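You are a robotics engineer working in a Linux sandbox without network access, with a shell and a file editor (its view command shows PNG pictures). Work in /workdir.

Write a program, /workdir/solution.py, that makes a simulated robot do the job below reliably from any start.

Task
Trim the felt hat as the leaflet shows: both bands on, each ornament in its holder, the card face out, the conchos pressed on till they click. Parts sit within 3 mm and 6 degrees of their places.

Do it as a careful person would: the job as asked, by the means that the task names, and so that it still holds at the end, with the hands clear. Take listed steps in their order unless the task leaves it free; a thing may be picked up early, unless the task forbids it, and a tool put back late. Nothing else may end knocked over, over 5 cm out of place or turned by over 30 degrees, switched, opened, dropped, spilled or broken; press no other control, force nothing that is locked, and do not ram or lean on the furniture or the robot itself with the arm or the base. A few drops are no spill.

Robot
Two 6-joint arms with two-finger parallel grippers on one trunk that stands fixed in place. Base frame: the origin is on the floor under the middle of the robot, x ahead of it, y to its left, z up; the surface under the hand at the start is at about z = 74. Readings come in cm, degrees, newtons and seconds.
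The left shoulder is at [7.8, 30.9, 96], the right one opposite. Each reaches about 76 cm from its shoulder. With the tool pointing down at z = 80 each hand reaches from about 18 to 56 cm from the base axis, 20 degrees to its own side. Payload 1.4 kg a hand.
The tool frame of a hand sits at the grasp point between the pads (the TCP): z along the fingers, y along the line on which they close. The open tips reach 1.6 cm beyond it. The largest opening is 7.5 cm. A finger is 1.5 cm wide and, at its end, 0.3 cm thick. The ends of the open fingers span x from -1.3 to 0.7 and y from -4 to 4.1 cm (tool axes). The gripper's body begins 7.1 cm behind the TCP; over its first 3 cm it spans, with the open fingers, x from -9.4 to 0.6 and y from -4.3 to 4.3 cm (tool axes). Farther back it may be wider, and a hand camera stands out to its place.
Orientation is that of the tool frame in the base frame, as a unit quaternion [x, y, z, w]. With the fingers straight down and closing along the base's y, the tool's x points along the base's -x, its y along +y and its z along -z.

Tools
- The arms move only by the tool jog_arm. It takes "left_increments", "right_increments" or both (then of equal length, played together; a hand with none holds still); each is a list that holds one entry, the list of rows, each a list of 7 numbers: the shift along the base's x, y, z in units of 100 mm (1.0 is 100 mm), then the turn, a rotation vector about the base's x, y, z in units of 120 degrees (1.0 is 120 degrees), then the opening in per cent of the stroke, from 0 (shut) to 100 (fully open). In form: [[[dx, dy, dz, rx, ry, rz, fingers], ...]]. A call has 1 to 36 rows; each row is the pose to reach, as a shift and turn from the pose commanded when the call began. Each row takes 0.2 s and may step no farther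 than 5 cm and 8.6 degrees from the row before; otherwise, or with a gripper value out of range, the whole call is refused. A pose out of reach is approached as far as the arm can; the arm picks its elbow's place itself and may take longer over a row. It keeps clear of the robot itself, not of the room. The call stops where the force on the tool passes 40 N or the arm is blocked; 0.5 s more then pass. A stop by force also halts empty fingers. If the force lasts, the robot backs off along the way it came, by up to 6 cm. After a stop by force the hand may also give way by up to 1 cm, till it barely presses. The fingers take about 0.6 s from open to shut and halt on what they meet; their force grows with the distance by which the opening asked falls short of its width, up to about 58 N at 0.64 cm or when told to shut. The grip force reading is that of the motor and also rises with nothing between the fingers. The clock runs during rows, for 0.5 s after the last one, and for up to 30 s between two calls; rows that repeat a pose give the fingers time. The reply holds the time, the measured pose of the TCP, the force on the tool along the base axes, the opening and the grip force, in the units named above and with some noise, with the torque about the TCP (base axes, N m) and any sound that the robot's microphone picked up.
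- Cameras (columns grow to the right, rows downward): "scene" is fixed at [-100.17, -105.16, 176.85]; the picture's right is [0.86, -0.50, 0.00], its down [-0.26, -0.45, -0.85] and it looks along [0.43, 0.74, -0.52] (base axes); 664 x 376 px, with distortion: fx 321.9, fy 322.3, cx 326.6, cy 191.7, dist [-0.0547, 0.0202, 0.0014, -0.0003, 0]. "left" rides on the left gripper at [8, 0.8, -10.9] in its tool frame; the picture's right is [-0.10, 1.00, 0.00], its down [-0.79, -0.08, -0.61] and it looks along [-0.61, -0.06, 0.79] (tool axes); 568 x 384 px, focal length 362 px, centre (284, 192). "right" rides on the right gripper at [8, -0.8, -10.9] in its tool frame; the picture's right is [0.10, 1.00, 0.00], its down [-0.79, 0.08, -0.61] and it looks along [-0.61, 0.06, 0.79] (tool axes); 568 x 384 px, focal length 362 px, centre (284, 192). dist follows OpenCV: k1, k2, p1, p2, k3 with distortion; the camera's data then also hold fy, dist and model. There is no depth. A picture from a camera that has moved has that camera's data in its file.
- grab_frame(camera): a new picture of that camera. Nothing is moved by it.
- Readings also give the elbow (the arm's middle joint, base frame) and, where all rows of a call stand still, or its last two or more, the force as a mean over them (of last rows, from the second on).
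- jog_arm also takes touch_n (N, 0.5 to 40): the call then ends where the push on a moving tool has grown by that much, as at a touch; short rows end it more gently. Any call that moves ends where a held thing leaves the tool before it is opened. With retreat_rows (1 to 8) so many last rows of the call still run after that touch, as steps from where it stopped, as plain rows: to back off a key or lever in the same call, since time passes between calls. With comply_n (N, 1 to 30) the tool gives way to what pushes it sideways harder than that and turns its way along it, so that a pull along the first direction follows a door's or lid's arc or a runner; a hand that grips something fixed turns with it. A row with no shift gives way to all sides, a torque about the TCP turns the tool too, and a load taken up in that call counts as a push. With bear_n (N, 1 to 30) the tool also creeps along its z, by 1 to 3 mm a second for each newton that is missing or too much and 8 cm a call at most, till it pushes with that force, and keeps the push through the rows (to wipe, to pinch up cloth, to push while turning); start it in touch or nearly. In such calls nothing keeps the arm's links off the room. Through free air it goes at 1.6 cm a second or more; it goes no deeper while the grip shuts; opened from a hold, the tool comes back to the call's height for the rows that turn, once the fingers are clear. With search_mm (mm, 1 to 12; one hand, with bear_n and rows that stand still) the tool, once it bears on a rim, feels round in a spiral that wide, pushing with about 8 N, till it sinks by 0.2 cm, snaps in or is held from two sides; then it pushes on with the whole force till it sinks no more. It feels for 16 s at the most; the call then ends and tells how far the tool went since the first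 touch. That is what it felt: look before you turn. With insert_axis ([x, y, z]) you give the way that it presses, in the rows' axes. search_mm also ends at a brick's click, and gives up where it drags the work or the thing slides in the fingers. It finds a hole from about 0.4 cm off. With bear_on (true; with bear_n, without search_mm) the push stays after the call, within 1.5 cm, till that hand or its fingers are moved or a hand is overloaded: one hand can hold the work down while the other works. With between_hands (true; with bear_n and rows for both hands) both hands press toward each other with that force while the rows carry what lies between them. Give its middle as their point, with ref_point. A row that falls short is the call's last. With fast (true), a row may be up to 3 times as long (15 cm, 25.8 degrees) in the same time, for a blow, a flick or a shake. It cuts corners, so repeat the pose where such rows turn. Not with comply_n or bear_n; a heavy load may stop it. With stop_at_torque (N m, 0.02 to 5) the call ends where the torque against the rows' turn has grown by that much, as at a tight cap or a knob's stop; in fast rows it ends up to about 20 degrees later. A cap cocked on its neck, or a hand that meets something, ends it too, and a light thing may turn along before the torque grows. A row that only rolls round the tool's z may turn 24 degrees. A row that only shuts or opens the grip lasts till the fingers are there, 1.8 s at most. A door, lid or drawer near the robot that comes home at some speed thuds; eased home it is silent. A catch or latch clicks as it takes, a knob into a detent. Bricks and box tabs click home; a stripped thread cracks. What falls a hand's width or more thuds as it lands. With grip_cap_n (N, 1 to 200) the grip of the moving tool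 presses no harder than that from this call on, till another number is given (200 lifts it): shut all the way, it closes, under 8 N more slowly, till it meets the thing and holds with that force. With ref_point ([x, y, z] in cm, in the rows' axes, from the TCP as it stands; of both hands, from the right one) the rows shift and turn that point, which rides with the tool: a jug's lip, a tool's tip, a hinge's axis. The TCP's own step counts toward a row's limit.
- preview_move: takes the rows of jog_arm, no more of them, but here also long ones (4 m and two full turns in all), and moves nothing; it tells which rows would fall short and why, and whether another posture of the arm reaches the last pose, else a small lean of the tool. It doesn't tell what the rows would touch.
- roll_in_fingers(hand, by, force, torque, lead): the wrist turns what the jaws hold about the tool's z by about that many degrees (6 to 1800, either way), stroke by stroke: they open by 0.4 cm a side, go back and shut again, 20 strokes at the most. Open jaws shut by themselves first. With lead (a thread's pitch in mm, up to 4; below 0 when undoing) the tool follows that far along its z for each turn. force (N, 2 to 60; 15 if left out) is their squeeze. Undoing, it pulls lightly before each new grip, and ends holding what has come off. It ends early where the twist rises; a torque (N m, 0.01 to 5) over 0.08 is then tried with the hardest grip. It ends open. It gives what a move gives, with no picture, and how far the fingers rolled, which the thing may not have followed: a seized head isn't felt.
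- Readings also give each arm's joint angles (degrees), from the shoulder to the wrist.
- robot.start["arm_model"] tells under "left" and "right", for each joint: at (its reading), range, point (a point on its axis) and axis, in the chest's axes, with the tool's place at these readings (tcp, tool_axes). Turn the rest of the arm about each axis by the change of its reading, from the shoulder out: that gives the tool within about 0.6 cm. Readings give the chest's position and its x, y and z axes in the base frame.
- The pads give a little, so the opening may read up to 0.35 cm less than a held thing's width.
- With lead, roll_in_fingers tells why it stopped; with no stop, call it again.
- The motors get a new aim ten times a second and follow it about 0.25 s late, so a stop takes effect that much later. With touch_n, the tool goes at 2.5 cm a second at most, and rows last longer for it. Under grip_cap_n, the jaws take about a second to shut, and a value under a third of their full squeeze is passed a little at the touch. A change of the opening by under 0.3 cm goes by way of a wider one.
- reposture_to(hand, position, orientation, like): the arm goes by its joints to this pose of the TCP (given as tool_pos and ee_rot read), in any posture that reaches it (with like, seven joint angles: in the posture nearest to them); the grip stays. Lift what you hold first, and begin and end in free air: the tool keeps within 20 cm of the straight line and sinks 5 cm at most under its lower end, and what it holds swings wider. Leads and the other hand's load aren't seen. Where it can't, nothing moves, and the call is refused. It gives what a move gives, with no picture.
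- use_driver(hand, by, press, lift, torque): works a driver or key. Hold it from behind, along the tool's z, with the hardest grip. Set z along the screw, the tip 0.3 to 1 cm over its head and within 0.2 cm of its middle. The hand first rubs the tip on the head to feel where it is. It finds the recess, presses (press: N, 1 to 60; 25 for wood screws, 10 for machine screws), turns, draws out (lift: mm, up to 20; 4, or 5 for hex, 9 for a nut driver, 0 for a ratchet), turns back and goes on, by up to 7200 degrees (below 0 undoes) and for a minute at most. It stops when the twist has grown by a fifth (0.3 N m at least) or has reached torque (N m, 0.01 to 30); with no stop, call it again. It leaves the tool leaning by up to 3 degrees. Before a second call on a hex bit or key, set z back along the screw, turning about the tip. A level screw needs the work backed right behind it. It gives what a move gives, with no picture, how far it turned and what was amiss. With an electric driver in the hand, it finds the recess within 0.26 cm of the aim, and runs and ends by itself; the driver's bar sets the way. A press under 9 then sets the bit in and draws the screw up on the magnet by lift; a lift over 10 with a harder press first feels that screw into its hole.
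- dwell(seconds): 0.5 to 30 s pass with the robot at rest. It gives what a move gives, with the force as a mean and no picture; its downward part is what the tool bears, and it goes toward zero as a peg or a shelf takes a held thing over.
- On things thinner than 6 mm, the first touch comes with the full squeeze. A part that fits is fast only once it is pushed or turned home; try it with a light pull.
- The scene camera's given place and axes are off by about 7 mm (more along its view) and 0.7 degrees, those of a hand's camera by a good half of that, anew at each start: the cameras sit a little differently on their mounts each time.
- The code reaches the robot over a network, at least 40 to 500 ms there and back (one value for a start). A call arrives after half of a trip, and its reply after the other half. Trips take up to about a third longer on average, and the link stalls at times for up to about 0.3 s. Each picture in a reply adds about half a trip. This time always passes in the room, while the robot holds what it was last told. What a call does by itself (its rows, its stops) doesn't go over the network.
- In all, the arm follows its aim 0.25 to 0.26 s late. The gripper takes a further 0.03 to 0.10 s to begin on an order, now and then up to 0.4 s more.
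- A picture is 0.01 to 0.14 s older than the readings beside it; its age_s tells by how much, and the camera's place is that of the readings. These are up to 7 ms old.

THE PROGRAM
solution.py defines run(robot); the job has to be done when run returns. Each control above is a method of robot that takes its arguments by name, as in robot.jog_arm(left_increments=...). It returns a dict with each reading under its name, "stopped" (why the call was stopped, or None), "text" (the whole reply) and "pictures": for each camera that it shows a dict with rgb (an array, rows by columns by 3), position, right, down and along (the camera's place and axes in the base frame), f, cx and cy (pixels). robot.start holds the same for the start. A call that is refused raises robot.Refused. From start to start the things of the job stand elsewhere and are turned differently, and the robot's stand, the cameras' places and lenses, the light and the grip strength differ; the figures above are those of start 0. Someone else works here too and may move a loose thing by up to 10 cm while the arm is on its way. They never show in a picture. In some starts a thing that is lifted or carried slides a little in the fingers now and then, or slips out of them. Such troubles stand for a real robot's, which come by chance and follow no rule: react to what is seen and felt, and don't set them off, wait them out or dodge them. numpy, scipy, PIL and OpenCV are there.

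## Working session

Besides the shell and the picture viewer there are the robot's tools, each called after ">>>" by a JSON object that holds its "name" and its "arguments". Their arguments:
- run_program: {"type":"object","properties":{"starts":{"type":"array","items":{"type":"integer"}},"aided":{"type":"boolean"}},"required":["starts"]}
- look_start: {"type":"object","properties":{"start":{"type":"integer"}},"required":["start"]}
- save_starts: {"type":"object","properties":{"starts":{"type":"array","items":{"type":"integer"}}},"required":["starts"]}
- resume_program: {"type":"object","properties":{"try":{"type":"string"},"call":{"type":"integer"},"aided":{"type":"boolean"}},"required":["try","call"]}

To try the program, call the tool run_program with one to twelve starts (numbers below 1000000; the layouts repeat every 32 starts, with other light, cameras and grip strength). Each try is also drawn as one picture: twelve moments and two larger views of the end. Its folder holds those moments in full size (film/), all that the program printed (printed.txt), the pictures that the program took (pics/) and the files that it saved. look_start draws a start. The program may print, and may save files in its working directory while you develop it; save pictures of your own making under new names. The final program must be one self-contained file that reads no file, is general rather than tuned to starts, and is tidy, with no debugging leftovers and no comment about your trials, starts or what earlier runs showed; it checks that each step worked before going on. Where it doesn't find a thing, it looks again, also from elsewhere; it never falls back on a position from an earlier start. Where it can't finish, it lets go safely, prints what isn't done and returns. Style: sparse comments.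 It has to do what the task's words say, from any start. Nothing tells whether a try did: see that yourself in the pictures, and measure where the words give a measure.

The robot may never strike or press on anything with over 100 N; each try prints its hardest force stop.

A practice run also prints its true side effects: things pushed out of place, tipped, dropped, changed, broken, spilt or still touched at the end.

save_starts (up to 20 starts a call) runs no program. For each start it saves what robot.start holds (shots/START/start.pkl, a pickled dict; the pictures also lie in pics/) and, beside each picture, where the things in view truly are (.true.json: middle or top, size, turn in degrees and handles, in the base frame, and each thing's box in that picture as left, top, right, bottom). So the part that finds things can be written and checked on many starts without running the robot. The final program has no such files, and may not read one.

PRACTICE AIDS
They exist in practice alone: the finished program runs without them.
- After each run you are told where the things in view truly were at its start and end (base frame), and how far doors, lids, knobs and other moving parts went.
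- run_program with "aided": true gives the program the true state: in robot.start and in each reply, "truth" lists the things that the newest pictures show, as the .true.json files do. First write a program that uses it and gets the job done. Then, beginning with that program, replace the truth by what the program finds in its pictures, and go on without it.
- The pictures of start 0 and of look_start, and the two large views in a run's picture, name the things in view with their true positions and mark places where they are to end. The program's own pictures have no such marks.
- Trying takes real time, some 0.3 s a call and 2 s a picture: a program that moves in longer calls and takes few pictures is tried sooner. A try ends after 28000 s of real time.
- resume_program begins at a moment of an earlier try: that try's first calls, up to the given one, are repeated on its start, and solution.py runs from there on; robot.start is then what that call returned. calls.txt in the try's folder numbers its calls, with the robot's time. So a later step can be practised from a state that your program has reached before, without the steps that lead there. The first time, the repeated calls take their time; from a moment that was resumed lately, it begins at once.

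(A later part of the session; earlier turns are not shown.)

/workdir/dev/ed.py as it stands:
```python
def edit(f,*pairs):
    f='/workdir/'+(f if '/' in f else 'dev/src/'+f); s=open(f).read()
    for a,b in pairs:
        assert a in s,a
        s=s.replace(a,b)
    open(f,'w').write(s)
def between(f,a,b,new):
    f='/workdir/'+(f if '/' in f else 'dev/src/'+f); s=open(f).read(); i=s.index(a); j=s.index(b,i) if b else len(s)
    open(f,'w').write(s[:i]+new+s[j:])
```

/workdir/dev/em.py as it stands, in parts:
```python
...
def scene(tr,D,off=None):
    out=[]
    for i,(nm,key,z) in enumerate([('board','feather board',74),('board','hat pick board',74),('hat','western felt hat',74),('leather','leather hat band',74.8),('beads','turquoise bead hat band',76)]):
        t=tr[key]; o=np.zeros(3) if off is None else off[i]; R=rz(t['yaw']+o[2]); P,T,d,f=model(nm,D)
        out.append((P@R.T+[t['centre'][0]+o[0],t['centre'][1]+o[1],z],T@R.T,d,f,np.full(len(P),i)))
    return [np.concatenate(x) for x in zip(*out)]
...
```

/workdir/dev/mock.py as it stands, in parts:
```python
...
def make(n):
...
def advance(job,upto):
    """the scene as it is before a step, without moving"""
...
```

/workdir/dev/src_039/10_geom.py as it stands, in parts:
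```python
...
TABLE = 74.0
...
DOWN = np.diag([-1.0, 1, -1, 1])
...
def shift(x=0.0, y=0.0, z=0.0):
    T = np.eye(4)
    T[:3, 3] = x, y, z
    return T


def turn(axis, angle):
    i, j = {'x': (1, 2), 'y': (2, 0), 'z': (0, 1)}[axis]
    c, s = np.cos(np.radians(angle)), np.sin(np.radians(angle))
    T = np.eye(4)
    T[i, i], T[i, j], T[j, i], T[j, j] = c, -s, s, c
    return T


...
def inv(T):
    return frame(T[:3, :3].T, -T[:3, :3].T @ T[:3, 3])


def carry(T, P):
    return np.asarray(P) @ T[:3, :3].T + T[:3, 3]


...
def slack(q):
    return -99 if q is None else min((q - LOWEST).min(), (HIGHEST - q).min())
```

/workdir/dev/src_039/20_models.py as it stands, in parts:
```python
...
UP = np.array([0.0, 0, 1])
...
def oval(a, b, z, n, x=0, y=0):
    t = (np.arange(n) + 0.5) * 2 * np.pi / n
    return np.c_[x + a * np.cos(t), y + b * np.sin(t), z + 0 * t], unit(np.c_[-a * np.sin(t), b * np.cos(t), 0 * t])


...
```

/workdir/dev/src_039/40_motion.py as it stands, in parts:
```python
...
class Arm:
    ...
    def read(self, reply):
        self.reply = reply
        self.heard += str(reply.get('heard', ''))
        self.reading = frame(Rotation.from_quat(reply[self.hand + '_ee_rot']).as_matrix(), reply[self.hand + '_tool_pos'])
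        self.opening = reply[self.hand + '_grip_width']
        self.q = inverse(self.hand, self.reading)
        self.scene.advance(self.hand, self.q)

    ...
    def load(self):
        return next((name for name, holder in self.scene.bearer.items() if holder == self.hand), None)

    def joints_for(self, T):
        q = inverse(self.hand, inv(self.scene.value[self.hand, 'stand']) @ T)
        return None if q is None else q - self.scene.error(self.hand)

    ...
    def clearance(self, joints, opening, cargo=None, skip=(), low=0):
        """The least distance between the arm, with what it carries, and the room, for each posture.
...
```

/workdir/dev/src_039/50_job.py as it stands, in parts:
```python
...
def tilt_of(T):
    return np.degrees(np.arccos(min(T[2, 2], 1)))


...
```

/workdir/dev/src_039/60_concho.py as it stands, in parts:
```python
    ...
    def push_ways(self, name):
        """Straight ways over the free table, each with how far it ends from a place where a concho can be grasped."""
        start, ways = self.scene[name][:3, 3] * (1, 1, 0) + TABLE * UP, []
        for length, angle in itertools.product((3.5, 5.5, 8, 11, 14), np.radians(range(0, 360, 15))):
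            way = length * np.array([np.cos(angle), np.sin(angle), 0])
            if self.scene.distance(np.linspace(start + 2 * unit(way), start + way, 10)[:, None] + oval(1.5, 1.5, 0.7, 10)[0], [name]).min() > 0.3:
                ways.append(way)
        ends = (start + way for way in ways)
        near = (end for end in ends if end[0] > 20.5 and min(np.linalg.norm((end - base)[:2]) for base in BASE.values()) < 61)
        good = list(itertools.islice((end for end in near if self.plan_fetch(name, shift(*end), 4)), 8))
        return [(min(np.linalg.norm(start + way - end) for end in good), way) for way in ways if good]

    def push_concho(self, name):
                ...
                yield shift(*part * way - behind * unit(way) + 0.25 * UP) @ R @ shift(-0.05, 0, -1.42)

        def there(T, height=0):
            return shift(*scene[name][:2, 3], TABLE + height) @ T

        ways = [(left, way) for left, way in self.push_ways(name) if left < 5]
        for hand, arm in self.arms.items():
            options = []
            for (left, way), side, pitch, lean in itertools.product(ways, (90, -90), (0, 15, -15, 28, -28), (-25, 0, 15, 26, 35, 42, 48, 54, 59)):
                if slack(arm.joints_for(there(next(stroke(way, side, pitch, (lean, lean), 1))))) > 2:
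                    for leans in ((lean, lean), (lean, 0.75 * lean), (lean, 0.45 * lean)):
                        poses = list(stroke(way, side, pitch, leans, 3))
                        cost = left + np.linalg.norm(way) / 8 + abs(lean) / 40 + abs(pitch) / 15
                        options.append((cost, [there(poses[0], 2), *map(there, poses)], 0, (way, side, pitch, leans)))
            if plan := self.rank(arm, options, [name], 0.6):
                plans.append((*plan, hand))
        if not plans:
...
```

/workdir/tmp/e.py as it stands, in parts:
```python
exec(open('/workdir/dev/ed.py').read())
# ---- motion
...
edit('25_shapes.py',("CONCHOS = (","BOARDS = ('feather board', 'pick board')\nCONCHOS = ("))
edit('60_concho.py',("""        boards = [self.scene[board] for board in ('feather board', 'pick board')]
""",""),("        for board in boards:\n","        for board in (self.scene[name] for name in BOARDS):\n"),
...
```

```bash
cd /workdir; cat dev/src/20_models.py dev/src/25_shapes.py
```

```text
# ---------------------------------------------------------------- edge models

COLOUR = dict(table=(150, 108, 75), felt=(105, 95, 100), wood=(220, 180, 120), shade=(120, 85, 35),
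              hat=(205, 180, 130), binding=(180, 138, 95), stud=(130, 90, 15), rim=(150, 95, 70),
              leather=(50, 24, 15), bore=(50, 28, 5), brass=(200, 160, 60), tube=(150, 90, 20),
              bead=(50, 180, 170), silver=(130, 115, 105), finger=(30, 30, 30), paper=(235, 230, 222),
              quill=(215, 205, 185), red=(165, 30, 30), teal=(25, 105, 100), pheasant=(120, 65, 25),
              stalk=(65, 65, 20), flower=(215, 180, 30), star=(160, 105, 20), heart=(195, 80, 120),
              daisy=(60, 110, 175), ground=(np.nan,) * 3)
UP = np.array([0.0, 0, 1])
STEM = 0.19
TUBES = {'pheasant': (-10.49, -2.84, -17.7), 'teal': (-8.86, -5.66, -12.6), 'red': (-6.41, -7.77, -8.3),
         'flower': (-3.52, -9.06, -4), 'star': (6.18, -7.92, 7.4), 'heart': (9.02, -5.47, 12.7),
         'daisy': (10.66, -2.29, 18.4)}
STUDS = np.array([(12.92, -4.44), (13.83, 0), (12.92, 4.44)])


def edge(P, T, left, right, facing=(0, 0, 0), also=(0, 0, 0), radius=0, weight=1):
    """Rows of point, tangent, left and right colour, two normals that must face the camera, a rod's radius, weight."""
    parts = np.broadcast_arrays(*map(np.atleast_2d, (P, unit(np.array(T, float)), COLOUR[left], COLOUR[right], facing, also)))
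    return np.c_[np.hstack(parts), np.tile((radius, weight), (len(parts[0]), 1))]


def oval(a, b, z, n, x=0, y=0):
    t = (np.arange(n) + 0.5) * 2 * np.pi / n
    return np.c_[x + a * np.cos(t), y + b * np.sin(t), z + 0 * t], unit(np.c_[-a * np.sin(t), b * np.cos(t), 0 * t])


def line(points, n):
    points = np.array(points, float)
    steps = np.diff(points, axis=0)
    along = ((np.arange(n) + 0.5) / n)[:, None, None]
    return (points[:-1] + along * steps).reshape(-1, 3), unit(np.tile(steps, (n, 1)))


def sided(P, T, left, right, side):
    """A level edge that shows only from its right (1) or its left (-1)."""
    return edge(P, T, left, right, side * np.cross(T, UP))


def rod(P, T, radius, colour, ground='ground'):
    return np.vstack([edge(P, sign * np.array(T), colour, ground, radius=radius) for sign in (1, -1)])


def ball(centre, radius, colour, n, lower_half=False):
    T = oval(1, 1, 0, n)[1]
    if lower_half:
        return edge(centre, T, colour, 'ground', 0.25 * np.cross(T, UP), radius=radius)
    return rod(centre, unit(T + np.outer(np.arange(n) % 2, UP)), radius, colour)


def crease(P, a, b, colour):
    """Where two faces with the normals a and b meet; it is an outline if just one of them shows."""
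    return np.vstack([edge(P, np.cross(m, n), colour, 'ground', 30 * np.array(m), -30 * np.array(n)) for m, n in ((a, b), (b, a))])


def upright(outline):
    return [(x, 0, z) for x, z in outline]


def plate(outline, half, colour, n):
    P, T = line(upright(outline), n)
    return np.vstack([crease(P + (0, side * half, 0), (0, side, 0), np.cross(T, (0, -1, 0)), colour) for side in (1, -1)])


def stem(top):
    """Stems mirror their ground or lie in shade, so their edges may have any contrast."""
    return np.r_[rod(*line([(0, 0, 0.5), (0, 0, top)], 10), STEM, 'ground'), rod((0, 0, 0.25), UP, 0.15, 'ground'),
                 ball((0, 0, 0.1), 0.1, 'ground', 16, True)]


def board_edges(top):
    return np.r_[
        edge(*line([(-11.72, 9, 0.86), (-11.72, -14.25, 0.86), (11.72, -14.25, 0.86), (11.72, 9, 0.86)], 20), 'felt', 'wood'),
        sided(*line([(-12.5, 9, 0.8), (-12.5, -15, 0.8), (12.5, -15, 0.8), (12.5, 9, 0.8)], 20), 'wood', 'table', -1),
        sided(*line([(10.7, 10.56, 0.86), (-10.7, 10.56, 0.86)], 20), 'felt', 'shade', -1),
        sided(*line([(10.7, 10.56, top), (-10.7, 10.56, top)], 10), 'shade', 'wood', -1),
        edge(*line([(10.7, 13.01, top), (-10.7, 13.01, top)], 20), 'wood', 'table', (0, -1, -0.5))]


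def curl(y):
    y = np.minimum(np.abs(y) / 14.41, 1)
    return 0.46 + 0.12 * y ** 2 + 1.15 * y ** 4 + 0.11 * y ** 8


def hat_edges(a=15.97, b=14.41, c=0.07, d=0.26, z=-0.25):
    P = oval(a, b, 0, 100)[0]
    P[:, 2] = curl(P[:, 1])
    T = np.roll(P, -1, 0) - np.roll(P, 1, 0)
    studs = [edge(*oval(0.56, 0.56, 0.56, 10, x, y), 'ground', 'ground') for x, y in STUDS]
    return np.vstack([edge(P, T, 'hat', 'binding', weight=0.2), *studs,
                      edge(P[::2] * (1 + c / a, 1 + d / b, 1) + (0, 0, z), T[::2], 'binding', 'table', radius=0.1, weight=0.2)])


def placed(edges, T):
    edges = edges.copy()
    edges[:, :3] = carry(T, edges[:, :3])
    for k in (3, 12, 15):
        edges[:, k:k + 3] = edges[:, k:k + 3] @ T[:3, :3].T
    return edges


def pocket_edges(w=2.29, i=1.99, s=0.145, f=0.38, lz=0.19, fz=1.79, bz=2.44):
    rows = [edge(*line([(-2.1, s, bz), (2.1, s, bz)], 8), 'rim', 'leather', (0, -1, 0.35)),
            sided(*line([(-2.1, -f, fz), (2.1, -f, fz)], 8), 'rim', 'leather', 1),
            edge(*line([(-1.9, -s, fz), (1.9, -s, fz)], 8), 'leather', 'rim', (0, -1, 0.35)),
            crease(line([(-2.1, -f, fz), (2.1, -f, fz)], 8)[0], UP, (0, -1, 0), 'rim'),
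            crease(line([(-2.1, -f, lz), (2.1, -f, lz)], 8)[0], -UP, (0, -1, 0), 'leather')]
    for side in (1, -1):
        for x, z, span, colours in ((w, bz, (0.25, 0.75), ('rim', 'leather')), (w, fz, (-0.3, 0.1), ('rim', 'leather')),
                                    (i, fz, (-0.08, 0.08), ('leather', 'rim'))):
            rows.append(sided(*line([(x * side, y, z) for y in span[::side]], 3), *colours, 1))
        rows += [crease(line([(w * side, -f, 0.3), (w * side, -f, 1.5)], 4)[0], (0, -1, 0), (side, 0, 0), 'leather'),
                 crease(line([(w * side, -f, lz), (w * side, 0.4, lz)], 3)[0], -UP, (side, 0, 0), 'leather')]
    return np.vstack(rows)


def leather_edges(px=0.645, py=-9.44, pa=1, tr=0.5, tb=0.18, br=0.34, tz=2.8, **pocket):
    rows = [sided(*oval(9.52, 8.16, 2.87, 70), 'leather', 'rim', -1),
            sided(*oval(9.52, 8.16, 2.87, 50), 'ground', 'rim', 1),
            sided(*oval(9.9, 8.54, 2.87, 50), 'rim', 'ground', -1),
            sided(*oval(9.82, 8.46, 0, 40), 'ground', 'leather', -1),
            placed(pocket_edges(**pocket), flat(px, py, 0, pa))]
    for x, y, _ in TUBES.values():
        P, T = oval(tr, tr, tb, 8, x, y)
        rows += [edge(*oval(br, br, tz, 10, x, y), 'bore', 'brass'), edge(P, T, 'tube', 'ground', 0.3 * np.cross(T, UP)),
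                 rod(*line([(x, y, 0.3), (x, y, 2.5)], 4), tr, 'tube')]
    return np.vstack(rows)


def bead_edges(r=0.34, a=9.97, b=8.59, e=0.035):
    t = np.radians(np.arange(0, 360, 5))
    t += e * np.sin(2 * t)
    P, T = np.c_[a * np.cos(t), b * np.sin(t), 0 * t], unit(np.c_[-a * np.sin(t), b * np.cos(t), 0 * t])
    silver = np.arange(72) % 6 == 0
    joints = [edge(P[silver] + 0.42 * side * T[silver] + 0.1 * across * np.cross(T[silver], UP), side * np.cross(T[silver], UP), 'bead', 'silver')
              for side in (1, -1) for across in (1, -1)]
    return np.vstack([rod(P[~silver], T[~silver], r, 'bead'), *joints])


def feather_edges(colour, length):
    t, width = (0.04, 0.1, 0.2, 0.35, 0.5, 0.65, 0.8, 0.92, 1), (0.55, 0.8, 1.05, 1.22, 1.24, 1.12, 0.85, 0.5, 0.1)
    half = np.c_[width, 3.7 + (length - 3.7) * np.array(t)]
    vane = plate(np.r_[half, half[::-1] * (-1, 1)], 0.06, colour, 2)
    shaft = rod(*line([(0, 0, 4.2), (0, 0, length)], 14), 0.09, 'quill', colour)
    shafts = [np.c_[shaft[:, :12], np.tile((0, 0.6 * side, 0), (len(shaft), 1)), shaft[:, 15:]] for side in (1, -1)]
    return np.r_[vane, *shafts, stem(3.7)]


def rosette(points, outer, inner):
    k = np.arange(2 * points + 1)
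    r, t = np.where(k % 2, inner, outer), k * np.pi / points
    return np.c_[-r * np.sin(t), 6.65 + r * np.cos(t)]


def heart():
    half = np.array([(0, 5.6), (0.45, 6.05), (0.9, 6.55), (1.03, 7), (0.85, 7.35), (0.5, 7.42), (0.15, 7.2)])
    return np.r_[half, half[::-1] * (-1, 1)]


def card_edges():
    rows = [plate([(-1.9, 0), (1.9, 0), (1.9, 6), (-1.9, 6), (-1.9, 0)], 0.05, 'ground', 8)]
    rows += [crease([(1.9 * side, 0, 0)] * 3, (0, 0, -1), (side, 0, 0), 'paper') for side in (1, -1)]
    for x, z, w, h, n in ((0, 3, 1.03, 1.4, 5), (-1.35, 5.42, 0.2, 0.28, 1)):
        P, T = line(upright([(x, z - h), (x + w, z), (x, z + h), (x - w, z), (x, z - h)]), n)
        rows.append(edge(P - (0, 0.05, 0), T, 'red', 'paper', (0, -0.6, 0)))
    return np.vstack(rows)


def concho_edges(r=1.2, h=0.6, s=0.55, z=0.85):
    return np.r_[edge(*oval(s, s, z, 20), 'bead', 'silver', UP), sided(*oval(r, r, h, 24), 'ground', 'ground', -1),
                 sided(*oval(r, r, 0, 24), 'ground', 'ground', 1)]


def leaflet_edges():
    return edge(*line([(-21, -2, 21), (-21, -9.6, 0.1), (21, -9.6, 0.1), (21, -2, 21)], 30), 'paper', 'ground', (0, -1, 0.3))


def finger_edges(opening):
    outline = [(0.79, 0.16, 1.16), (0.81, 0.62, -1.5), (0.84, 2.06, -5)]
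    back = [(-3.48, 0, -2.5), (-0.39, -0.15, 0.96), (0.79, -0.11, 1.16)]
    rows = []
    for side in (1, -1):
        for points, n in ((outline, 10), ([back[2], outline[0]], 3), (back, 6))[:3 if opening > 5 else 2]:
            points = (np.array(points) + (0, opening / 2, 0)) * (1, side, 1)
            rows.append(edge(*line(points[::-side], n), 'finger', 'felt'))
    return np.vstack(rows)


# ---------------------------------------------------------------- solids, as signed distances

def box(P, low, high):
    d = np.maximum(np.subtract(low, P), P - high)
    return np.linalg.norm(np.maximum(d, 0), axis=-1) + np.minimum(d.max(-1), 0)


def off_oval(P, a, b):
    x, y = P[..., 0] + 1e-6, P[..., 1]
    r = np.hypot(x / a, y / b)
    return (r - 1) * r / np.hypot(x / a ** 2, y / b ** 2)


def slab(side, P, low, high):
    up = np.maximum(low - P[..., 2], P[..., 2] - high)
    return np.hypot(np.maximum(side, 0), np.maximum(up, 0)) + np.minimum(np.maximum(side, up), 0)


def hat_solid(P):
    taper = np.interp(P[..., 2], (0.5, 9, 10, 10.7, 11.2), (0, 0.9, 1.05, 1.4, 2))
    return np.minimum(slab(off_oval(P, 16.1, 14.7), P, 0, curl(P[..., 1])), slab(off_oval(P, 9.7, 8.35) + taper, P, 0, 11.2))


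def board_solid(top):
    return lambda P: np.minimum(box(P, (-12.5, -15, 0), (12.5, 15, 0.85)), box(P, (-11.7, 10.55, 0), (11.7, 13, top)))


def pick_board_solid(P):
    Q = np.abs(P - (0, -4.5, 0))
    blocks = np.minimum(box(Q, (7.6, -1, 0), (11.7, 0.55, 1.7)), box(Q, (-1, 6.2, 0), (0.55, 10.3, 1.7)))
    return np.minimum(board_solid(3.0)(P), blocks)


def leather_solid(P):
    tubes = np.min([np.hypot(P[..., 0] - x, P[..., 1] - y) for x, y, _ in TUBES.values()], 0) - 0.55
    wall = np.abs(off_oval(P, 10.01, 8.65) + 0.105 * np.clip(P[..., 2], 0, 3)) - 0.19
    return np.minimum(slab(np.minimum(wall, tubes), P, 0, 2.8), box(P, (-1.67, -9.78, 0.2), (2.87, -8.6, 2.3)))


def bead_solid(P):
    return np.hypot(off_oval(P, 9.97, 8.61), P[..., 2]) - 0.4


def ornament_solid(neck, width, depth, length):
    return lambda P: np.minimum(box(P, (-width, -depth, neck), (width, depth, length)),
                                slab(np.hypot(P[..., 0], P[..., 1]) - 0.08, P, 0, neck))


def concho_solid(P):
    return slab(np.hypot(P[..., 0], P[..., 1]) - 1.2, P, 0, 0.8)


def leaflet_solid(P):
    lean = (np.abs(P[..., 1]) - 9.7) * 0.94 + P[..., 2] * 0.34
    return np.maximum(np.maximum(lean, np.abs(P[..., 0]) - 21), P[..., 2] - 26.5)


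def robot_solid(P):
    """The platform and the shoulders, with the margin that the robot keeps from them."""
    shoulders = slab(np.hypot(P[..., 0] - 6, np.abs(P[..., 1]) - 30) - 6, P, 0, 103)
    return np.minimum(box(P, (-30, -38, 79.5), (14, 38, 85)), shoulders) - 2.6


class Kind:
    """A thing's edges, its solid, balls that stand for it while it is carried, and the edge points that prove it."""

    def __init__(self, edges, solid, points=((0, 0, 0),), radius=0.2, enough=40):
        self.edges, self.solid, self.enough = edges, solid, enough
        self.balls = np.c_[points, np.full(len(points), radius)]
        self.middle = (edges[:, :3].min(0) + edges[:, :3].max(0)) / 2
        self.extent = np.linalg.norm(edges[:, :3] - self.middle, axis=1).max() + 1.5


def ornament(edges, neck, width, depth, length):
    points = [(x, 0, z) for z in np.arange(0.2, length, 0.9) for x in ((0,) if z < neck else (0.2 - width, 0, width - 0.2))]
    kind = Kind(np.vstack(edges), ornament_solid(neck, width, depth, length), points, enough=14)
    kind.neck, kind.depth, kind.length = neck, depth, length
    return kind


FEATHERS = {'red': 13.2, 'teal': 14.3, 'pheasant': 15.6}
PICKS = {'star': rosette(5, 1.17, 0.62), 'heart': heart(), 'daisy': rosette(8, 1.08, 0.85)}
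BOARDS = ('feather board', 'pick board')
CONCHOS = ('concho 1', 'concho 2', 'concho 3')
KINDS = {
    'hat': Kind(hat_edges(), hat_solid),
    'leather band': Kind(leather_edges(), leather_solid,
                         np.r_[oval(10, 8.65, 0.2, 24)[0], [(1.03 * x, 1.03 * y, 0.4) for x, y, _ in TUBES.values()]]),
    'bead band': Kind(bead_edges(), bead_solid, oval(9.97, 8.61, 0, 24)[0], 0.4),
    'feather board': Kind(board_edges(3.82), board_solid(3.8)),
    'pick board': Kind(board_edges(3.02), pick_board_solid),
    'leaflet': Kind(leaflet_edges(), leaflet_solid, enough=25),
    'card': ornament([card_edges()], 0, 1.9, 0.05, 6),
    'flower': ornament([ball((0, 0, 10), 1.08, 'flower', 10), stem(8.8)], 9, 1.05, 1.05, 11),
    **{name: ornament([feather_edges(name, length)], 4.2, 1.2, 0.1, length) for name, length in FEATHERS.items()},
    **{name: ornament([plate(outline, 0.28, name, 2), stem(5.5)], 5.7, 1.05, 0.3, outline[:, 1].max())
       for name, outline in PICKS.items()},
    **{name: Kind(concho_edges(), concho_solid, oval(0.8, 0.8, 0.4, 6)[0], 0.4, 10)
       for name in CONCHOS}}
RACKS = {'red': ('feather board', -8.7), 'pheasant': ('feather board', -2.9), 'flower': ('feather board', 2.9),
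         'teal': ('feather board', 8.7), 'card': ('pick board', -8.7), 'heart': ('pick board', -2.9),
         'daisy': ('pick board', 2.9), 'star': ('pick board', 8.7)}
SEATS = {'leather band': ('hat', shift(z=0.47)), 'bead band': ('hat', shift(z=3.72)),
         'card': ('leather band', flat(0.645, -9.44, 0.25, 1)),
         **{name: ('leather band', flat(x, y, 0.25, yaw)) for name, (x, y, yaw) in TUBES.items()}}
```

```bash
cd /workdir; grep -l "DONE pheasant\|FAILED pheasant" runs/*/trace.txt | wc -l; grep -h "FAILED" runs/03[2-5]*/trace.txt | sed 's/^\[[^]]*\] //; s/ |.*//' | sort | uniq -c | sort -rn | head -40; grep "slipped" runs/*/trace.txt | cut -c1-140; ls runs | sed 's/_start.*//' | uniq -c | tail -14; python3 - <<'E'
import pickle
L=pickle.load(open('tmp/layouts.pkl','rb'))
tr,C=L[1]
print({k:(v['centre'],v.get('yaw')) for k,v in tr.items() if 'board' in k or 'felt' in k or 'leaf' in k}); print([(c['centre'],c['tilt']) for c in C])
E
```

```text
34
     10 FAILED concho 3 a concho is not where it was
      8 FAILED leather band no hand can bring the leather band to the hat
      6 FAILED teal a place is out of reach
      6 FAILED pheasant a place is out of reach
      6 FAILED concho 2 the concho 2 is not where it was
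      5 FAILED leather band the hat is not where it was
      5 FAILED concho 3 a concho is not to be found
      4 FAILED teal the teal does not come out of its rack
      3 FAILED daisy the pick board is not where it was
      3 FAILED concho 3 the concho 3 is not where it was
      3 FAILED card there is no free way
      2 FAILED pheasant the pheasant is not where it was
      2 FAILED pheasant the feather board is not where it was
      2 FAILED leather band the leather band is not where it was
      2 FAILED leather band the leather band is not seated
      2 FAILED hat the hat cannot be turned
      2 FAILED flower the feather board is not where it was
      2 FAILED concho 1 a concho does not click on
      2 FAILED bead band the bead band is not where it was
      1 FAILED teal the teal is not where it was
      1 FAILED teal the teal is not seated
      1 FAILED teal the teal has fallen
      1 FAILED teal the left hand cannot bring the teal to its holder
      1 FAILED red the left hand cannot bring the red to its holder
      1 FAILED pheasant the pheasant is not seated
      1 FAILED pheasant the pheasant has fallen
      1 FAILED pheasant the hat is not where it was
      1 FAILED leather band there is no free way
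      1 FAILED heart the heart has fallen
      1 FAILED heart the heart does not come out of its rack
      1 FAILED hat the hat is not where it was
      1 FAILED hat the hat does not follow the fingers
      1 FAILED flower the flower is not seated
      1 FAILED flower the flower has fallen
      1 FAILED daisy the hat is not where it was
      1 FAILED concho 3 the hat is not where it was
      1 FAILED concho 2 a concho is out of reach
      1 FAILED card the card sticks in its pocket
      1 FAILED card the card is not seated
      1 FAILED card the card does not go into its pocket
      4 025
      1 026
      1 027
     12 028
      8 029
      2 030
      4 031
      4 032
     12 033
     12 035
      4 036
      2 037
      2 038
      2 039
{'western felt hat': ([48.3, -8.0, 79.6], -88.0), 'hat pick board': ([40.3, -41.5, 75.5], -85.0), 'feather board': ([42.8, 24.5, 75.9], -95.0), 'hat trimming leaflet': ([77.2, -11.0, 87.3], -84.0)}
[([58.6, 21.1, 74.9], 23), ([75.4, 17.1, 74.5], 0), ([70.9, 23.3, 74.5], 0)]
```

```bash
cd /workdir; cat dev/src/35_scene.py
```

```text
MOUNT = {'left': shift(8.0, 0.79, -10.87) @ turn('z', 95.58) @ turn('x', -37.74),
         'right': shift(8.02, -0.78, -10.96) @ turn('z', 84.44) @ turn('x', -37.77)}
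PLAY = np.array([0.15, 0.18, 0.15, 0.25, 0.35, 0.25])
FINGER_TIP = np.array([(0.8, 0.16, 1.2), (0.8, -0.1, 1.2), (-0.4, -0.15, 1), (-3.5, 0, -2.5), (0.8, 0.62, -1.5)])
FINGER_ROOT = np.array([(0.8, 0.62, -1.5), (0.8, 0, -1.5), (-3.5, 0, -2.5), (-8, 0.3, -7), (0.8, 2.6, -6.3)])
LYING = (1.0, 1.0, 0.02, 0.05, 0.05, 5)


class Scene:
    """What is known of the arms and the things. A pose is kept in the frame of the hand or thing that bears it."""

    def __init__(self):
        self.value, self.slot, self.cov = {}, {}, np.zeros((0, 0))
        self.bearer, self.joints = {}, {}
        for hand in HANDS:
            self.assume((hand, 'offset'), np.zeros(6), (0.7, 0.7, 1, 1.8, 1.8, 2.4))
            self.assume((hand, 'play'), np.zeros(6), PLAY)
            self.assume((hand, 'stand'), np.eye(4), (9, 9, 9, 0.1, 0.1, 0.1), BASE[hand])
            self.assume((hand, 'mount'), MOUNT[hand], (0.22, 0.25, 0.45, 0.25, 0.25, 0.25))

    def copy(self):
        other = Scene.__new__(Scene)
        other.__dict__ = {key: value.copy() for key, value in self.__dict__.items()}
        return other

    def adopt(self, other):
        self.__dict__ = other.__dict__

    def assume(self, key, value, spread, pivot=(0, 0, 0)):
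        if key not in self.slot:
            self.slot[key] = slice(len(self.cov), len(self.cov) + 6)
            self.cov = np.pad(self.cov, (0, 6))
        self.value[key] = value
        self.cov[self.slot[key]] = self.cov[:, self.slot[key]] = 0
        self.doubt(key, spread, pivot)

    def doubt(self, key, spread, pivot=(0, 0, 0)):
        root = np.eye(6)
        root[:3, 3:] = np.radians(np.cross(pivot, np.eye(3))).T
        self.cov[self.slot[key], self.slot[key]] += (root * np.square(spread)) @ root.T

    def put(self, name, pose, spread=LYING, bearer=None, pivot=(0, 0, 0)):
        self.assume(name, pose, spread, pivot)
        self.bearer[name] = bearer

    def hand_over(self, name, bearer, spread):
        """Give a thing to another bearer without losing what is known of its place."""
        keys = self.chain(name) + self.chain(bearer)
        pose = inv(self[bearer]) @ self[name]
        A = self.sensitivity(keys, lambda: inv(self[name]) @ self[bearer])
        slot = self.slot[name]
        self.cov[slot] = A @ self.cov
        self.cov[:, slot] = self.cov @ A.T
        self.value[name], self.bearer[name] = pose, bearer
        self.doubt(name, spread)

    def forget(self, name):
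        self.bearer.pop(name, None)

    def __contains__(self, name):
        return name in self.bearer

    def __getitem__(self, name):
        if name in HANDS:
            return self.links(name, self.joints[name])[-1]
        return self[self.bearer[name]] @ self.value[name] if name else np.eye(4)

    def chain(self, name):
        if name in HANDS:
            return [(name, 'stand'), (name, 'offset'), (name, 'play')]
        return [name] + self.chain(self.bearer[name]) if name in self else []

    def error(self, hand):
        return self.value[hand, 'offset'] + self.value[hand, 'play']

    def links(self, hand, q):
        """Where the arm's links truly are at these joint readings."""
        return self.value[hand, 'stand'] @ links(hand, q + self.error(hand))

    def camera(self, hand):
        return self[hand] @ self.value[hand, 'mount']

    def advance(self, hand, q):
        """The part of the joints' error that depends on posture fades as the arm moves."""
        keep = np.exp(-np.abs(q - self.joints.get(hand, q)).max() / 25 - 0.03)
        play = self.slot[hand, 'play']
        self.joints[hand] = q
        self.value[hand, 'play'] = keep * self.value[hand, 'play']
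        self.cov[play] *= keep
        self.cov[:, play] *= keep
        self.doubt((hand, 'play'), PLAY * np.sqrt(1 - keep ** 2))

    def trust_start(self, hand):
        """In the posture in which an arm starts, its fingertips are where they are read; only their direction is off."""
        A = self.sensitivity(self.chain(hand), lambda: inv(self[hand]))[:3]
        self.cov -= self.cov @ A.T @ np.linalg.solve(A @ self.cov @ A.T + 0.2 ** 2 * np.eye(3), A @ self.cov)

    def step(self, key, d):
        value = self.value[key]
        self.value[key] = value @ screw(d) if value.ndim == 2 else value + d

    def distance(self, P, skip=(), within=4, held=False):
        """Signed distance to the room and the things, with or without those in the hands; true only up to within."""
        d = np.minimum(P[..., 2] - TABLE, robot_solid(P))
        for name, bearer in self.bearer.items():
            if (held or bearer not in HANDS) and name not in skip:
                kind, Q = KINDS[name], carry(inv(self[name]), P)
                near = ((Q - kind.middle) ** 2).sum(-1) < (kind.extent + within) ** 2
                if near.any():
                    d[near] = np.minimum(d[near], kind.solid(Q[near]))
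        return d

    def clear_line(self, eye, target, skip=(), margin=0.1):
        return self.distance(target + unit(eye - target) * np.geomspace(0.6, 14, 24)[:, None], skip).min() > margin

    def eye(self, name, hand):
        return self.value[hand, 'mount'] if name == 'fingers' else inv(self[name]) @ self.camera(hand)

    def sensitivity(self, keys, view):
        """How the state moves a thing, in its own frame, relative to the pose that view() gives in that frame."""
        before, A = view(), np.zeros((6, len(self.cov)))
        for key in set(keys):
            value = self.value[key]
            for k in range(6):
                self.step(key, np.eye(6)[k] * 1e-4)
                T = before @ inv(view())
                A[:, self.slot[key].start + k] = 1e4 * np.r_[T[:3, 3], np.degrees([T[2, 1], T[0, 2], T[1, 0]])]
                self.value[key] = value
        return A

    def seen_motion(self, name, hand):
        return self.sensitivity(self.chain(name) + self.chain(hand) + [(hand, 'mount')], lambda: self.eye(name, hand))

    def free_pixels(self, picture):
        if picture.free is None:
            mask = np.ones(picture.size[::-1], np.uint8)
            mask[300:] = mask[:2] = mask[:, :2] = mask[:, -2:] = 0
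            for side, part in itertools.product((1, -1), (FINGER_TIP, FINGER_ROOT)):
                Q = carry(inv(self.value[picture.hand, 'mount']), (part + (0, picture.opening / 2, 0)) * (1, side, 1))
                cv2.fillConvexPoly(mask, cv2.convexHull(picture.project(Q).astype(np.int32)), 0)
            picture.free = cv2.erode(mask, np.ones((7, 7), np.uint8)) > 0
        return picture.free

    def in_view(self, name, picture, eye):
        if name == 'fingers':
            return finger_edges(picture.opening)
        edges = KINDS[name].edges
        ray = unit(eye[:3, 3] - edges[:, :3])
        seen = picture.look_up(self.free_pixels(picture), picture.project(carry(inv(eye), edges[:, :3])))
        seen &= faces(edges, ray) & (np.abs((ray * edges[:, 3:6]).sum(1)) < 0.985)
        edges, ray = edges[seen], ray[seen]
        P = edges[:, :3] + edges[:, 18:19] * unit(np.cross(edges[:, 3:6], ray))
        P = P[:, None] + ray[:, None] * np.geomspace(0.35, 16, 22)[:, None]
        others = self.distance(carry(self.camera(picture.hand) @ inv(eye), P), [name], 0, True)
        return edges[np.minimum(others, KINDS[name].solid(P)).min(1, initial=1) > -0.08]

    def track(self, name, picture):
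        """Fit a thing to a picture. Returns how many of its edge points were found, and how many should show."""
        hand = picture.hand
        self.advance(hand, picture.q)
        start = self.eye(name, hand)
        edges = self.in_view(name, picture, start)
        if len(edges) < 8:
            return 0, 0
        A = self.seen_motion(name, hand)
        S = A @ self.cov @ A.T + 1e-8 * np.eye(6)
        u, normal, J = sight(edges, start, picture)
        blur = np.sqrt(np.einsum('mij,jk,mik->m', J, S, J).mean())
        move, reach = np.zeros(6), (6, 4, 3) if name == 'hat' else (3, 2, 2)
        if blur > 2:
            draws = np.random.default_rng(0).standard_normal((1200, 6))
            root, best, some = np.linalg.cholesky(S), np.zeros(6), slice(0, None, len(edges) // 90 + 1)
            for scale, smooth in ((1.2, 3), (0.4, 2), (0.15, 1.2)):
                z = np.r_[[best], best + draws * scale]
                score = picture.response(edges[some], u[some] + np.einsum('mij,kj->kmi', J[some], z @ root.T), normal[some], smooth).sum(1)
                best = z[(score - 0.1 * (z * z).sum(1)).argmax()]
            move, reach = root @ best, (6, 4, *reach[-3 + (name == 'hat'):])
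            edges = self.in_view(name, picture, inv(screw(move)) @ start)
            if len(edges) < 8:
                return 0, 0
        prior, trust, slop = np.linalg.inv(S), edges[:, 19] / (1 + edges[:, 19].sum() / 60), edges[:, 19] ** -0.5
        for pixels in reach:
            u, normal, J = sight(edges, inv(screw(move)) @ start, picture)
            miss, strength = picture.find_edges(edges, u, normal, pixels, 0.65 * (name == 'hat'))
            J = (J * normal[..., None]).sum(1)
            d = np.zeros(6)
            for _ in range(3):
                weight = trust * (strength > 0.08) / (1 + ((miss - J @ d) / np.maximum(pixels / 4, 0.7 * slop)) ** 2)
                information = J.T @ (J * weight[:, None])
                d = np.linalg.solve(information + prior, J.T @ (weight * miss) - prior @ move)
            move = gap(screw(move) @ screw(d), np.eye(4))
        found = int(((strength > 0.08) & (np.abs(miss - J @ d) < 0.9 * slop)).sum())
        if found >= max(12 if blur > 2 else 6, 0.45 * len(edges)) and move @ prior @ move < 30:
            self.absorb(name, hand, inv(screw(move)) @ start, information)
            return found, len(edges)
        return 0, len(edges)

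    def absorb(self, name, hand, eye, information):
        for _ in range(2):
            A = self.seen_motion(name, hand)
            gain = self.cov @ A.T
            S = A @ gain + 1e-8 * np.eye(6)
            d = gain @ np.linalg.solve(S, gap(self.eye(name, hand) @ inv(eye), np.eye(4)))
            for key, slot in self.slot.items():
                self.step(key, d[slot])
        self.cov = self.cov - gain @ np.linalg.solve(np.eye(6) + information @ S, information) @ gain.T
        self.cov = (self.cov + self.cov.T) / 2

    def watch(self, picture):
        """Fit every thing that a picture shows and no hand holds. If one does not fit, another is tried first."""
        self.advance(picture.hand, picture.q)
        worth = {name: self.in_view(name, picture, self.eye(name, picture.hand))[:, 19].sum()
                 for name, bearer in self.bearer.items() if bearer not in HANDS}
        names, trials = sorted(filter(worth.get, worth), key=lambda name: -worth[name]), []
        for k in range(max(1, min(3, len(names)))):
            trial = self.copy()
            counts = {name: trial.track(name, picture) for name in names[k:k + 1] + names[:k] + names[k + 1:]}
            counts.update({name: trial.track(name, picture) for name, (found, expected) in counts.items() if expected and not found})
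            trials.append((sum(found for found, _ in counts.values()), counts, trial))
            if all(found or expected < 12 for found, expected in counts.values()):
                break
        _, counts, trial = max(trials, key=lambda trial: trial[0])
        self.adopt(trial)
        for board in BOARDS:
            if board in counts and not counts[board][0] and counts[board][1] > 20:
                counts.update(self.regain(board, picture))
        return {name: counts.get(name, (0, 0)) for name in self.bearer}

    def regain(self, board, picture):
        """Fit a board that may have been nudged, and what stands on it."""
        trial = self.copy()
        trial.doubt(board, (0.8, 0.8, 0, 0, 0, 3))
        found, expected = trial.track(board, picture)
        if found < 0.75 * max(expected, 20):
            return {}
        trace('regain', board, gap(trial[board], self[board]), found, expected)
        self.adopt(trial)
        return {board: (found, expected), **{name: self.track(name, picture) for name, bearer in self.bearer.items() if bearer == board}}

    def stud_marks(self, picture):
        """For each turn of the hat by whole degrees: how clearly a picture shows spots at all three studs."""
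        self.advance(picture.hand, picture.q)
        eye, P = self.eye('hat', picture.hand), np.stack([*np.meshgrid(*[np.arange(-160, 161) / 10] * 2), np.full((321, 321), 0.55)], 2)
        u = picture.project(carry(inv(eye), P))
        plan = picture.look_up(picture.rgb, u).astype(np.uint8)
        odd = np.linalg.norm(np.log((plan + 20.0) / (cv2.medianBlur(plan, 23) + 20.0)), axis=2)
        odd[~picture.look_up(self.free_pixels(picture), u)] = 0
        spots = cv2.dilate(cv2.GaussianBlur(odd, (0, 0), 3.5) - 1.5 * cv2.GaussianBlur(odd, (0, 0), 9), np.ones((7, 7)))
        studs = np.array([carry(turn('z', yaw), np.c_[STUDS, [0.55] * 3]) for yaw in range(360)])
        x, y = np.moveaxis(np.rint(10 * studs[..., :2] + 160).astype(int), 2, 0)
        hidden = hat_solid(studs[:, :, None] + unit(eye[:3, 3] - studs)[:, :, None] * np.arange(2, 16)[:, None]).min(2) < 0
        return cv2.blur(np.where(hidden, 0, spots[y, x]).min(1)[:, None], (1, 3)).ravel()

    def guesses(self, name, picture, centre, radius, yaws):
        """The poses on a grid that fit a picture best."""
        self.advance(picture.hand, picture.q)
        camera, free = self.camera(picture.hand), self.free_pixels(picture)
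        edges = KINDS[name].edges
        edges = edges[np.random.default_rng(0).permutation(len(edges))[:90]]
        steps = np.arange(-radius, radius + 0.1, 0.9)
        places = np.array([(x, y, 0) for x in steps for y in steps]) + centre
        scores = []
        for yaw in yaws:
            R = turn('z', yaw)
            P = carry(R, edges[:, :3]) + places[:, None]
            T, ray = carry(R, edges[:, 3:6]), unit(camera[:3, 3] - P)
            Q = carry(inv(camera), P + edges[:, 18:19] * unit(np.cross(T, ray)))
            u = picture.project(Q)
            tangent = unit(picture.project(Q + 0.01 * T @ camera[:3, :3]) - u)
            seen = picture.look_up(free, u) & faces(edges, ray @ R[:3, :3])
            scores.append((picture.response(edges, u, tangent[..., ::-1] * (-1, 1), 3) * seen).sum(1))
        scores, best = np.array(scores), []
        for _ in range(4):
            k, m = np.unravel_index(scores.argmax(), scores.shape)
            best.append((scores[k, m], flat(*places[m], yaws[k])))
            scores[np.ix_(np.abs(wrap(np.array(yaws) - yaws[k])) < 20, np.linalg.norm(places - places[m], axis=1) < 3)] = -9
        return best

    def locate(self, name, pictures, centre, radius, yaws, spread=LYING):
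        """Search the pictures for a thing that lies at the height of centre: first for its place, then for its turn."""
        def fit(pose, k, count=None):
            trial = self.copy()
            trial.put(name, pose, spread)
            found, expected = np.sum([trial.track(name, picture) for picture in (pictures[k:] + pictures[:k])[:count]], 0)
            return 1.5 * found - 0.5 * expected, trial

        guesses = sorted(((score, pose, k) for k, picture in enumerate(pictures)
                          for score, pose in self.guesses(name, picture, centre, radius, yaws)), key=lambda guess: -guess[0])
        fits = [fit(pose, k) for _, pose, k in guesses[:8]]
        _, pose, k = guesses[np.argmax([max(merit, KINDS[name].enough) for merit, _ in fits])]
        turned = sorted((flat(*pose[:3, 3], yaw) for yaw in yaws), key=lambda T: -fit(T, k, 1)[0])
        merit, trial = max(fits + [fit(T, k) for T in turned[:3]], key=lambda fit: fit[0])
        if merit > KINDS[name].enough:
            self.adopt(trial)
        return merit > KINDS[name].enough
```

```bash
cd /workdir; export OMP_NUM_THREADS=1; cat > tmp/l1.py <<'E'
import sys; __name__='x'
exec(open('/workdir/dev/mock.py').read())
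job=make(1); advance(job,'concho 1'); sc=job.scene; name='concho 1'; arm=job.arms['left']
print(sc[name][:3,3], tilt_of(sc[name]), carry(inv(sc['feather board']),sc[name][:3,3]))
print('ways',[(round(l,1),np.round(w[:2],1).tolist()) for l,w in job.push_ways(name) if l<1])
c=sc[name][:3,3]*(1,1,0)+TABLE*UP
for skip in ([name],[name,'red','teal','pheasant','flower']):
  res=[]
  for ang in range(-120,121,20):
    w=np.array([np.cos(np.radians(ang)),np.sin(np.radians(ang)),0]); best=(-9,)
    for yaw in range(-180,180,15):
      for tl in (10,18,26,35,45):
        for az in range(-90,91,22):
          T=shift(*(c-1.9*w+0.45*UP))@turn('z',az)@turn('y',-tl)@turn('z',yaw-az)@DOWN@shift(-.05,0,-1.42)
          q=arm.joints_for(T)
          if slack(q)>2:
            r=arm.clearance([q],0,None,skip,0.6)[0]
            best=max(best,(round(r,2),yaw,tl,az,round(q[2])))
    print(len(skip),ang,best)
E
timeout 500 python3 tmp/l1.py
```

```text
[58.18 21.14 74.49] 25.000000000000004 [ 2.01 15.61  0.49]
ways [(np.float64(0.9), [3.0, 1.7]), (np.float64(0.0), [2.5, 2.5]), (np.float64(0.0), [3.9, -3.9]), (np.float64(0.0), [4.8, -2.8]), (np.float64(0.0), [5.7, 5.7]), (np.float64(0.0), [5.7, -5.7]), (np.float64(0.0), [7.8, 7.8])]
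1 -120 (np.float64(0.56), 15, 35, -68, 42)
1 -100 (np.float64(0.23), 0, 10, -2, 30)
1 -80 (np.float64(0.14), 15, 10, -46, 27)
1 -60 (np.float64(0.1), 15, 18, -68, 37)
1 -40 (np.float64(-0.21), 0, 18, -68, 40)
1 -20 (np.float64(-0.4), 30, 10, 64, 25)
1 0 (np.float64(-0.23), 0, 10, -68, 24)
1 20 (np.float64(-0.36), 15, 10, -68, 26)
1 40 (np.float64(-0.33), 0, 18, -68, 40)
1 60 (np.float64(0.11), 0, 10, -46, 28)
1 80 (np.float64(0.15), 45, 10, -46, 40)
1 100 (np.float64(0.31), 0, 35, -68, 50)
1 120 (np.float64(0.42), -15, 26, 42, 38)
5 -120 (np.float64(1.02), 90, 10, -2, 63)
5 -100 (np.float64(0.55), -105, 18, -90, 46)
5 -80 (np.float64(0.2), 45, 18, -68, 41)
5 -60 (np.float64(0.16), 45, 10, -68, 34)
5 -40 (np.float64(0.14), 60, 10, -90, 31)
5 -20 (np.float64(0.04), 75, 10, -90, 46)
5 0 (np.float64(0.01), 75, 10, 86, 42)
5 20 (np.float64(0.1), 90, 10, 86, 49)
5 40 (np.float64(0.14), 60, 10, -90, 31)
5 60 (np.float64(0.18), 75, 10, -24, 64)
5 80 (np.float64(0.33), -120, 26, -90, 59)
5 100 (np.float64(0.82), 90, 10, 64, 45)
5 120 (np.float64(1.03), 75, 10, -24, 53)
```

```bash
cd /workdir; export OMP_NUM_THREADS=1; python3 - <<'E'
exec(open('dev/ed.py').read())
edit('60_concho.py',
('''        start, ways = self.scene[name][:3, 3] * (1, 1, 0) + TABLE * UP, []
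''','''        start, ways = self.scene[name][:3, 3] * (1, 1, 0) + TABLE * UP, []
        funnel = np.array([oval(r, r, 0.7, 10)[0] for r in np.linspace(0.6 if tilt_of(self.scene[name]) > 5 else 1.5, 1.5, 10)])
'''),
("[:, None] + oval(1.5, 1.5, 0.7, 10)[0], [name])","[:, None] + funnel, [name])"),
("(0, 15, -15, 28, -28), (-25, 0,","(0, 10, -10, 18, -18, 28, -28), (-25, -12, 0,"))
E
timeout 500 python3 dev/mock.py "[1,25,9]"
```

```text
1 clock 1052 cpu 33 | leat l 0.9, bead r 0.8, card 2.9, DRAG c1 l 12.0 [2. 8.] t35(-90, 18, (35, 15.75)), c1 l 2.7 t20, relay 0.8, FAILED concho 1: there is no free way, relay 1.0, DRAG c2 l 8.1 [-11.   0.] t54(90, 18, (54, 24.3)), c2 l 6.2 t38, relay 0.0, DRAG c3 l 2.3 [-8.  2.] t42(90, 0, (42, 18.900000000000002)), c3 l 3.1 t38, relay 0.8, star 1.2, heart 0.0, daisy 0.8, flower 0.4, red 1.8, teal 2.2, pheasant 1.6
25 clock 893 cpu 14 | leat r 0.9, bead r 0.8, card 3.9(y-0 t15 z5.2 tw0 sp0 l0), c1 r 0.8 t10, DRAG c2 l 1.7 [-6.  0.] t42(-90, 0, (42, 31.5)), c2 l 4.7 t38, relay 0.0, c3 r 0.0 t0, star 5.7(y180 t25 z7.0 tw0 sp0 l0), heart 0.9, daisy 3.0(y180 t5 z6.9 tw0 sp-25 l0), flower 1.2, red 2.2, teal 2.5, pheasant 1.7
9 clock 917 cpu 28 | leat r 1.2, bead r 0.8, card 3.7(y-0 t15 z5.2 tw0 sp0 l0), c1 l 0.0 t0, relay 0.9, c2 l 0.0 t0, relay 0.0, DRAG c3 r 8.3 [ 2. -2.] t35(90, -18, (35, 15.75)), c3 r 1.8 t20, star 0.4, heart 0.0, daisy 0.1, flower 0.0, red 0.0, teal 0.1, pheasant 0.1
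```

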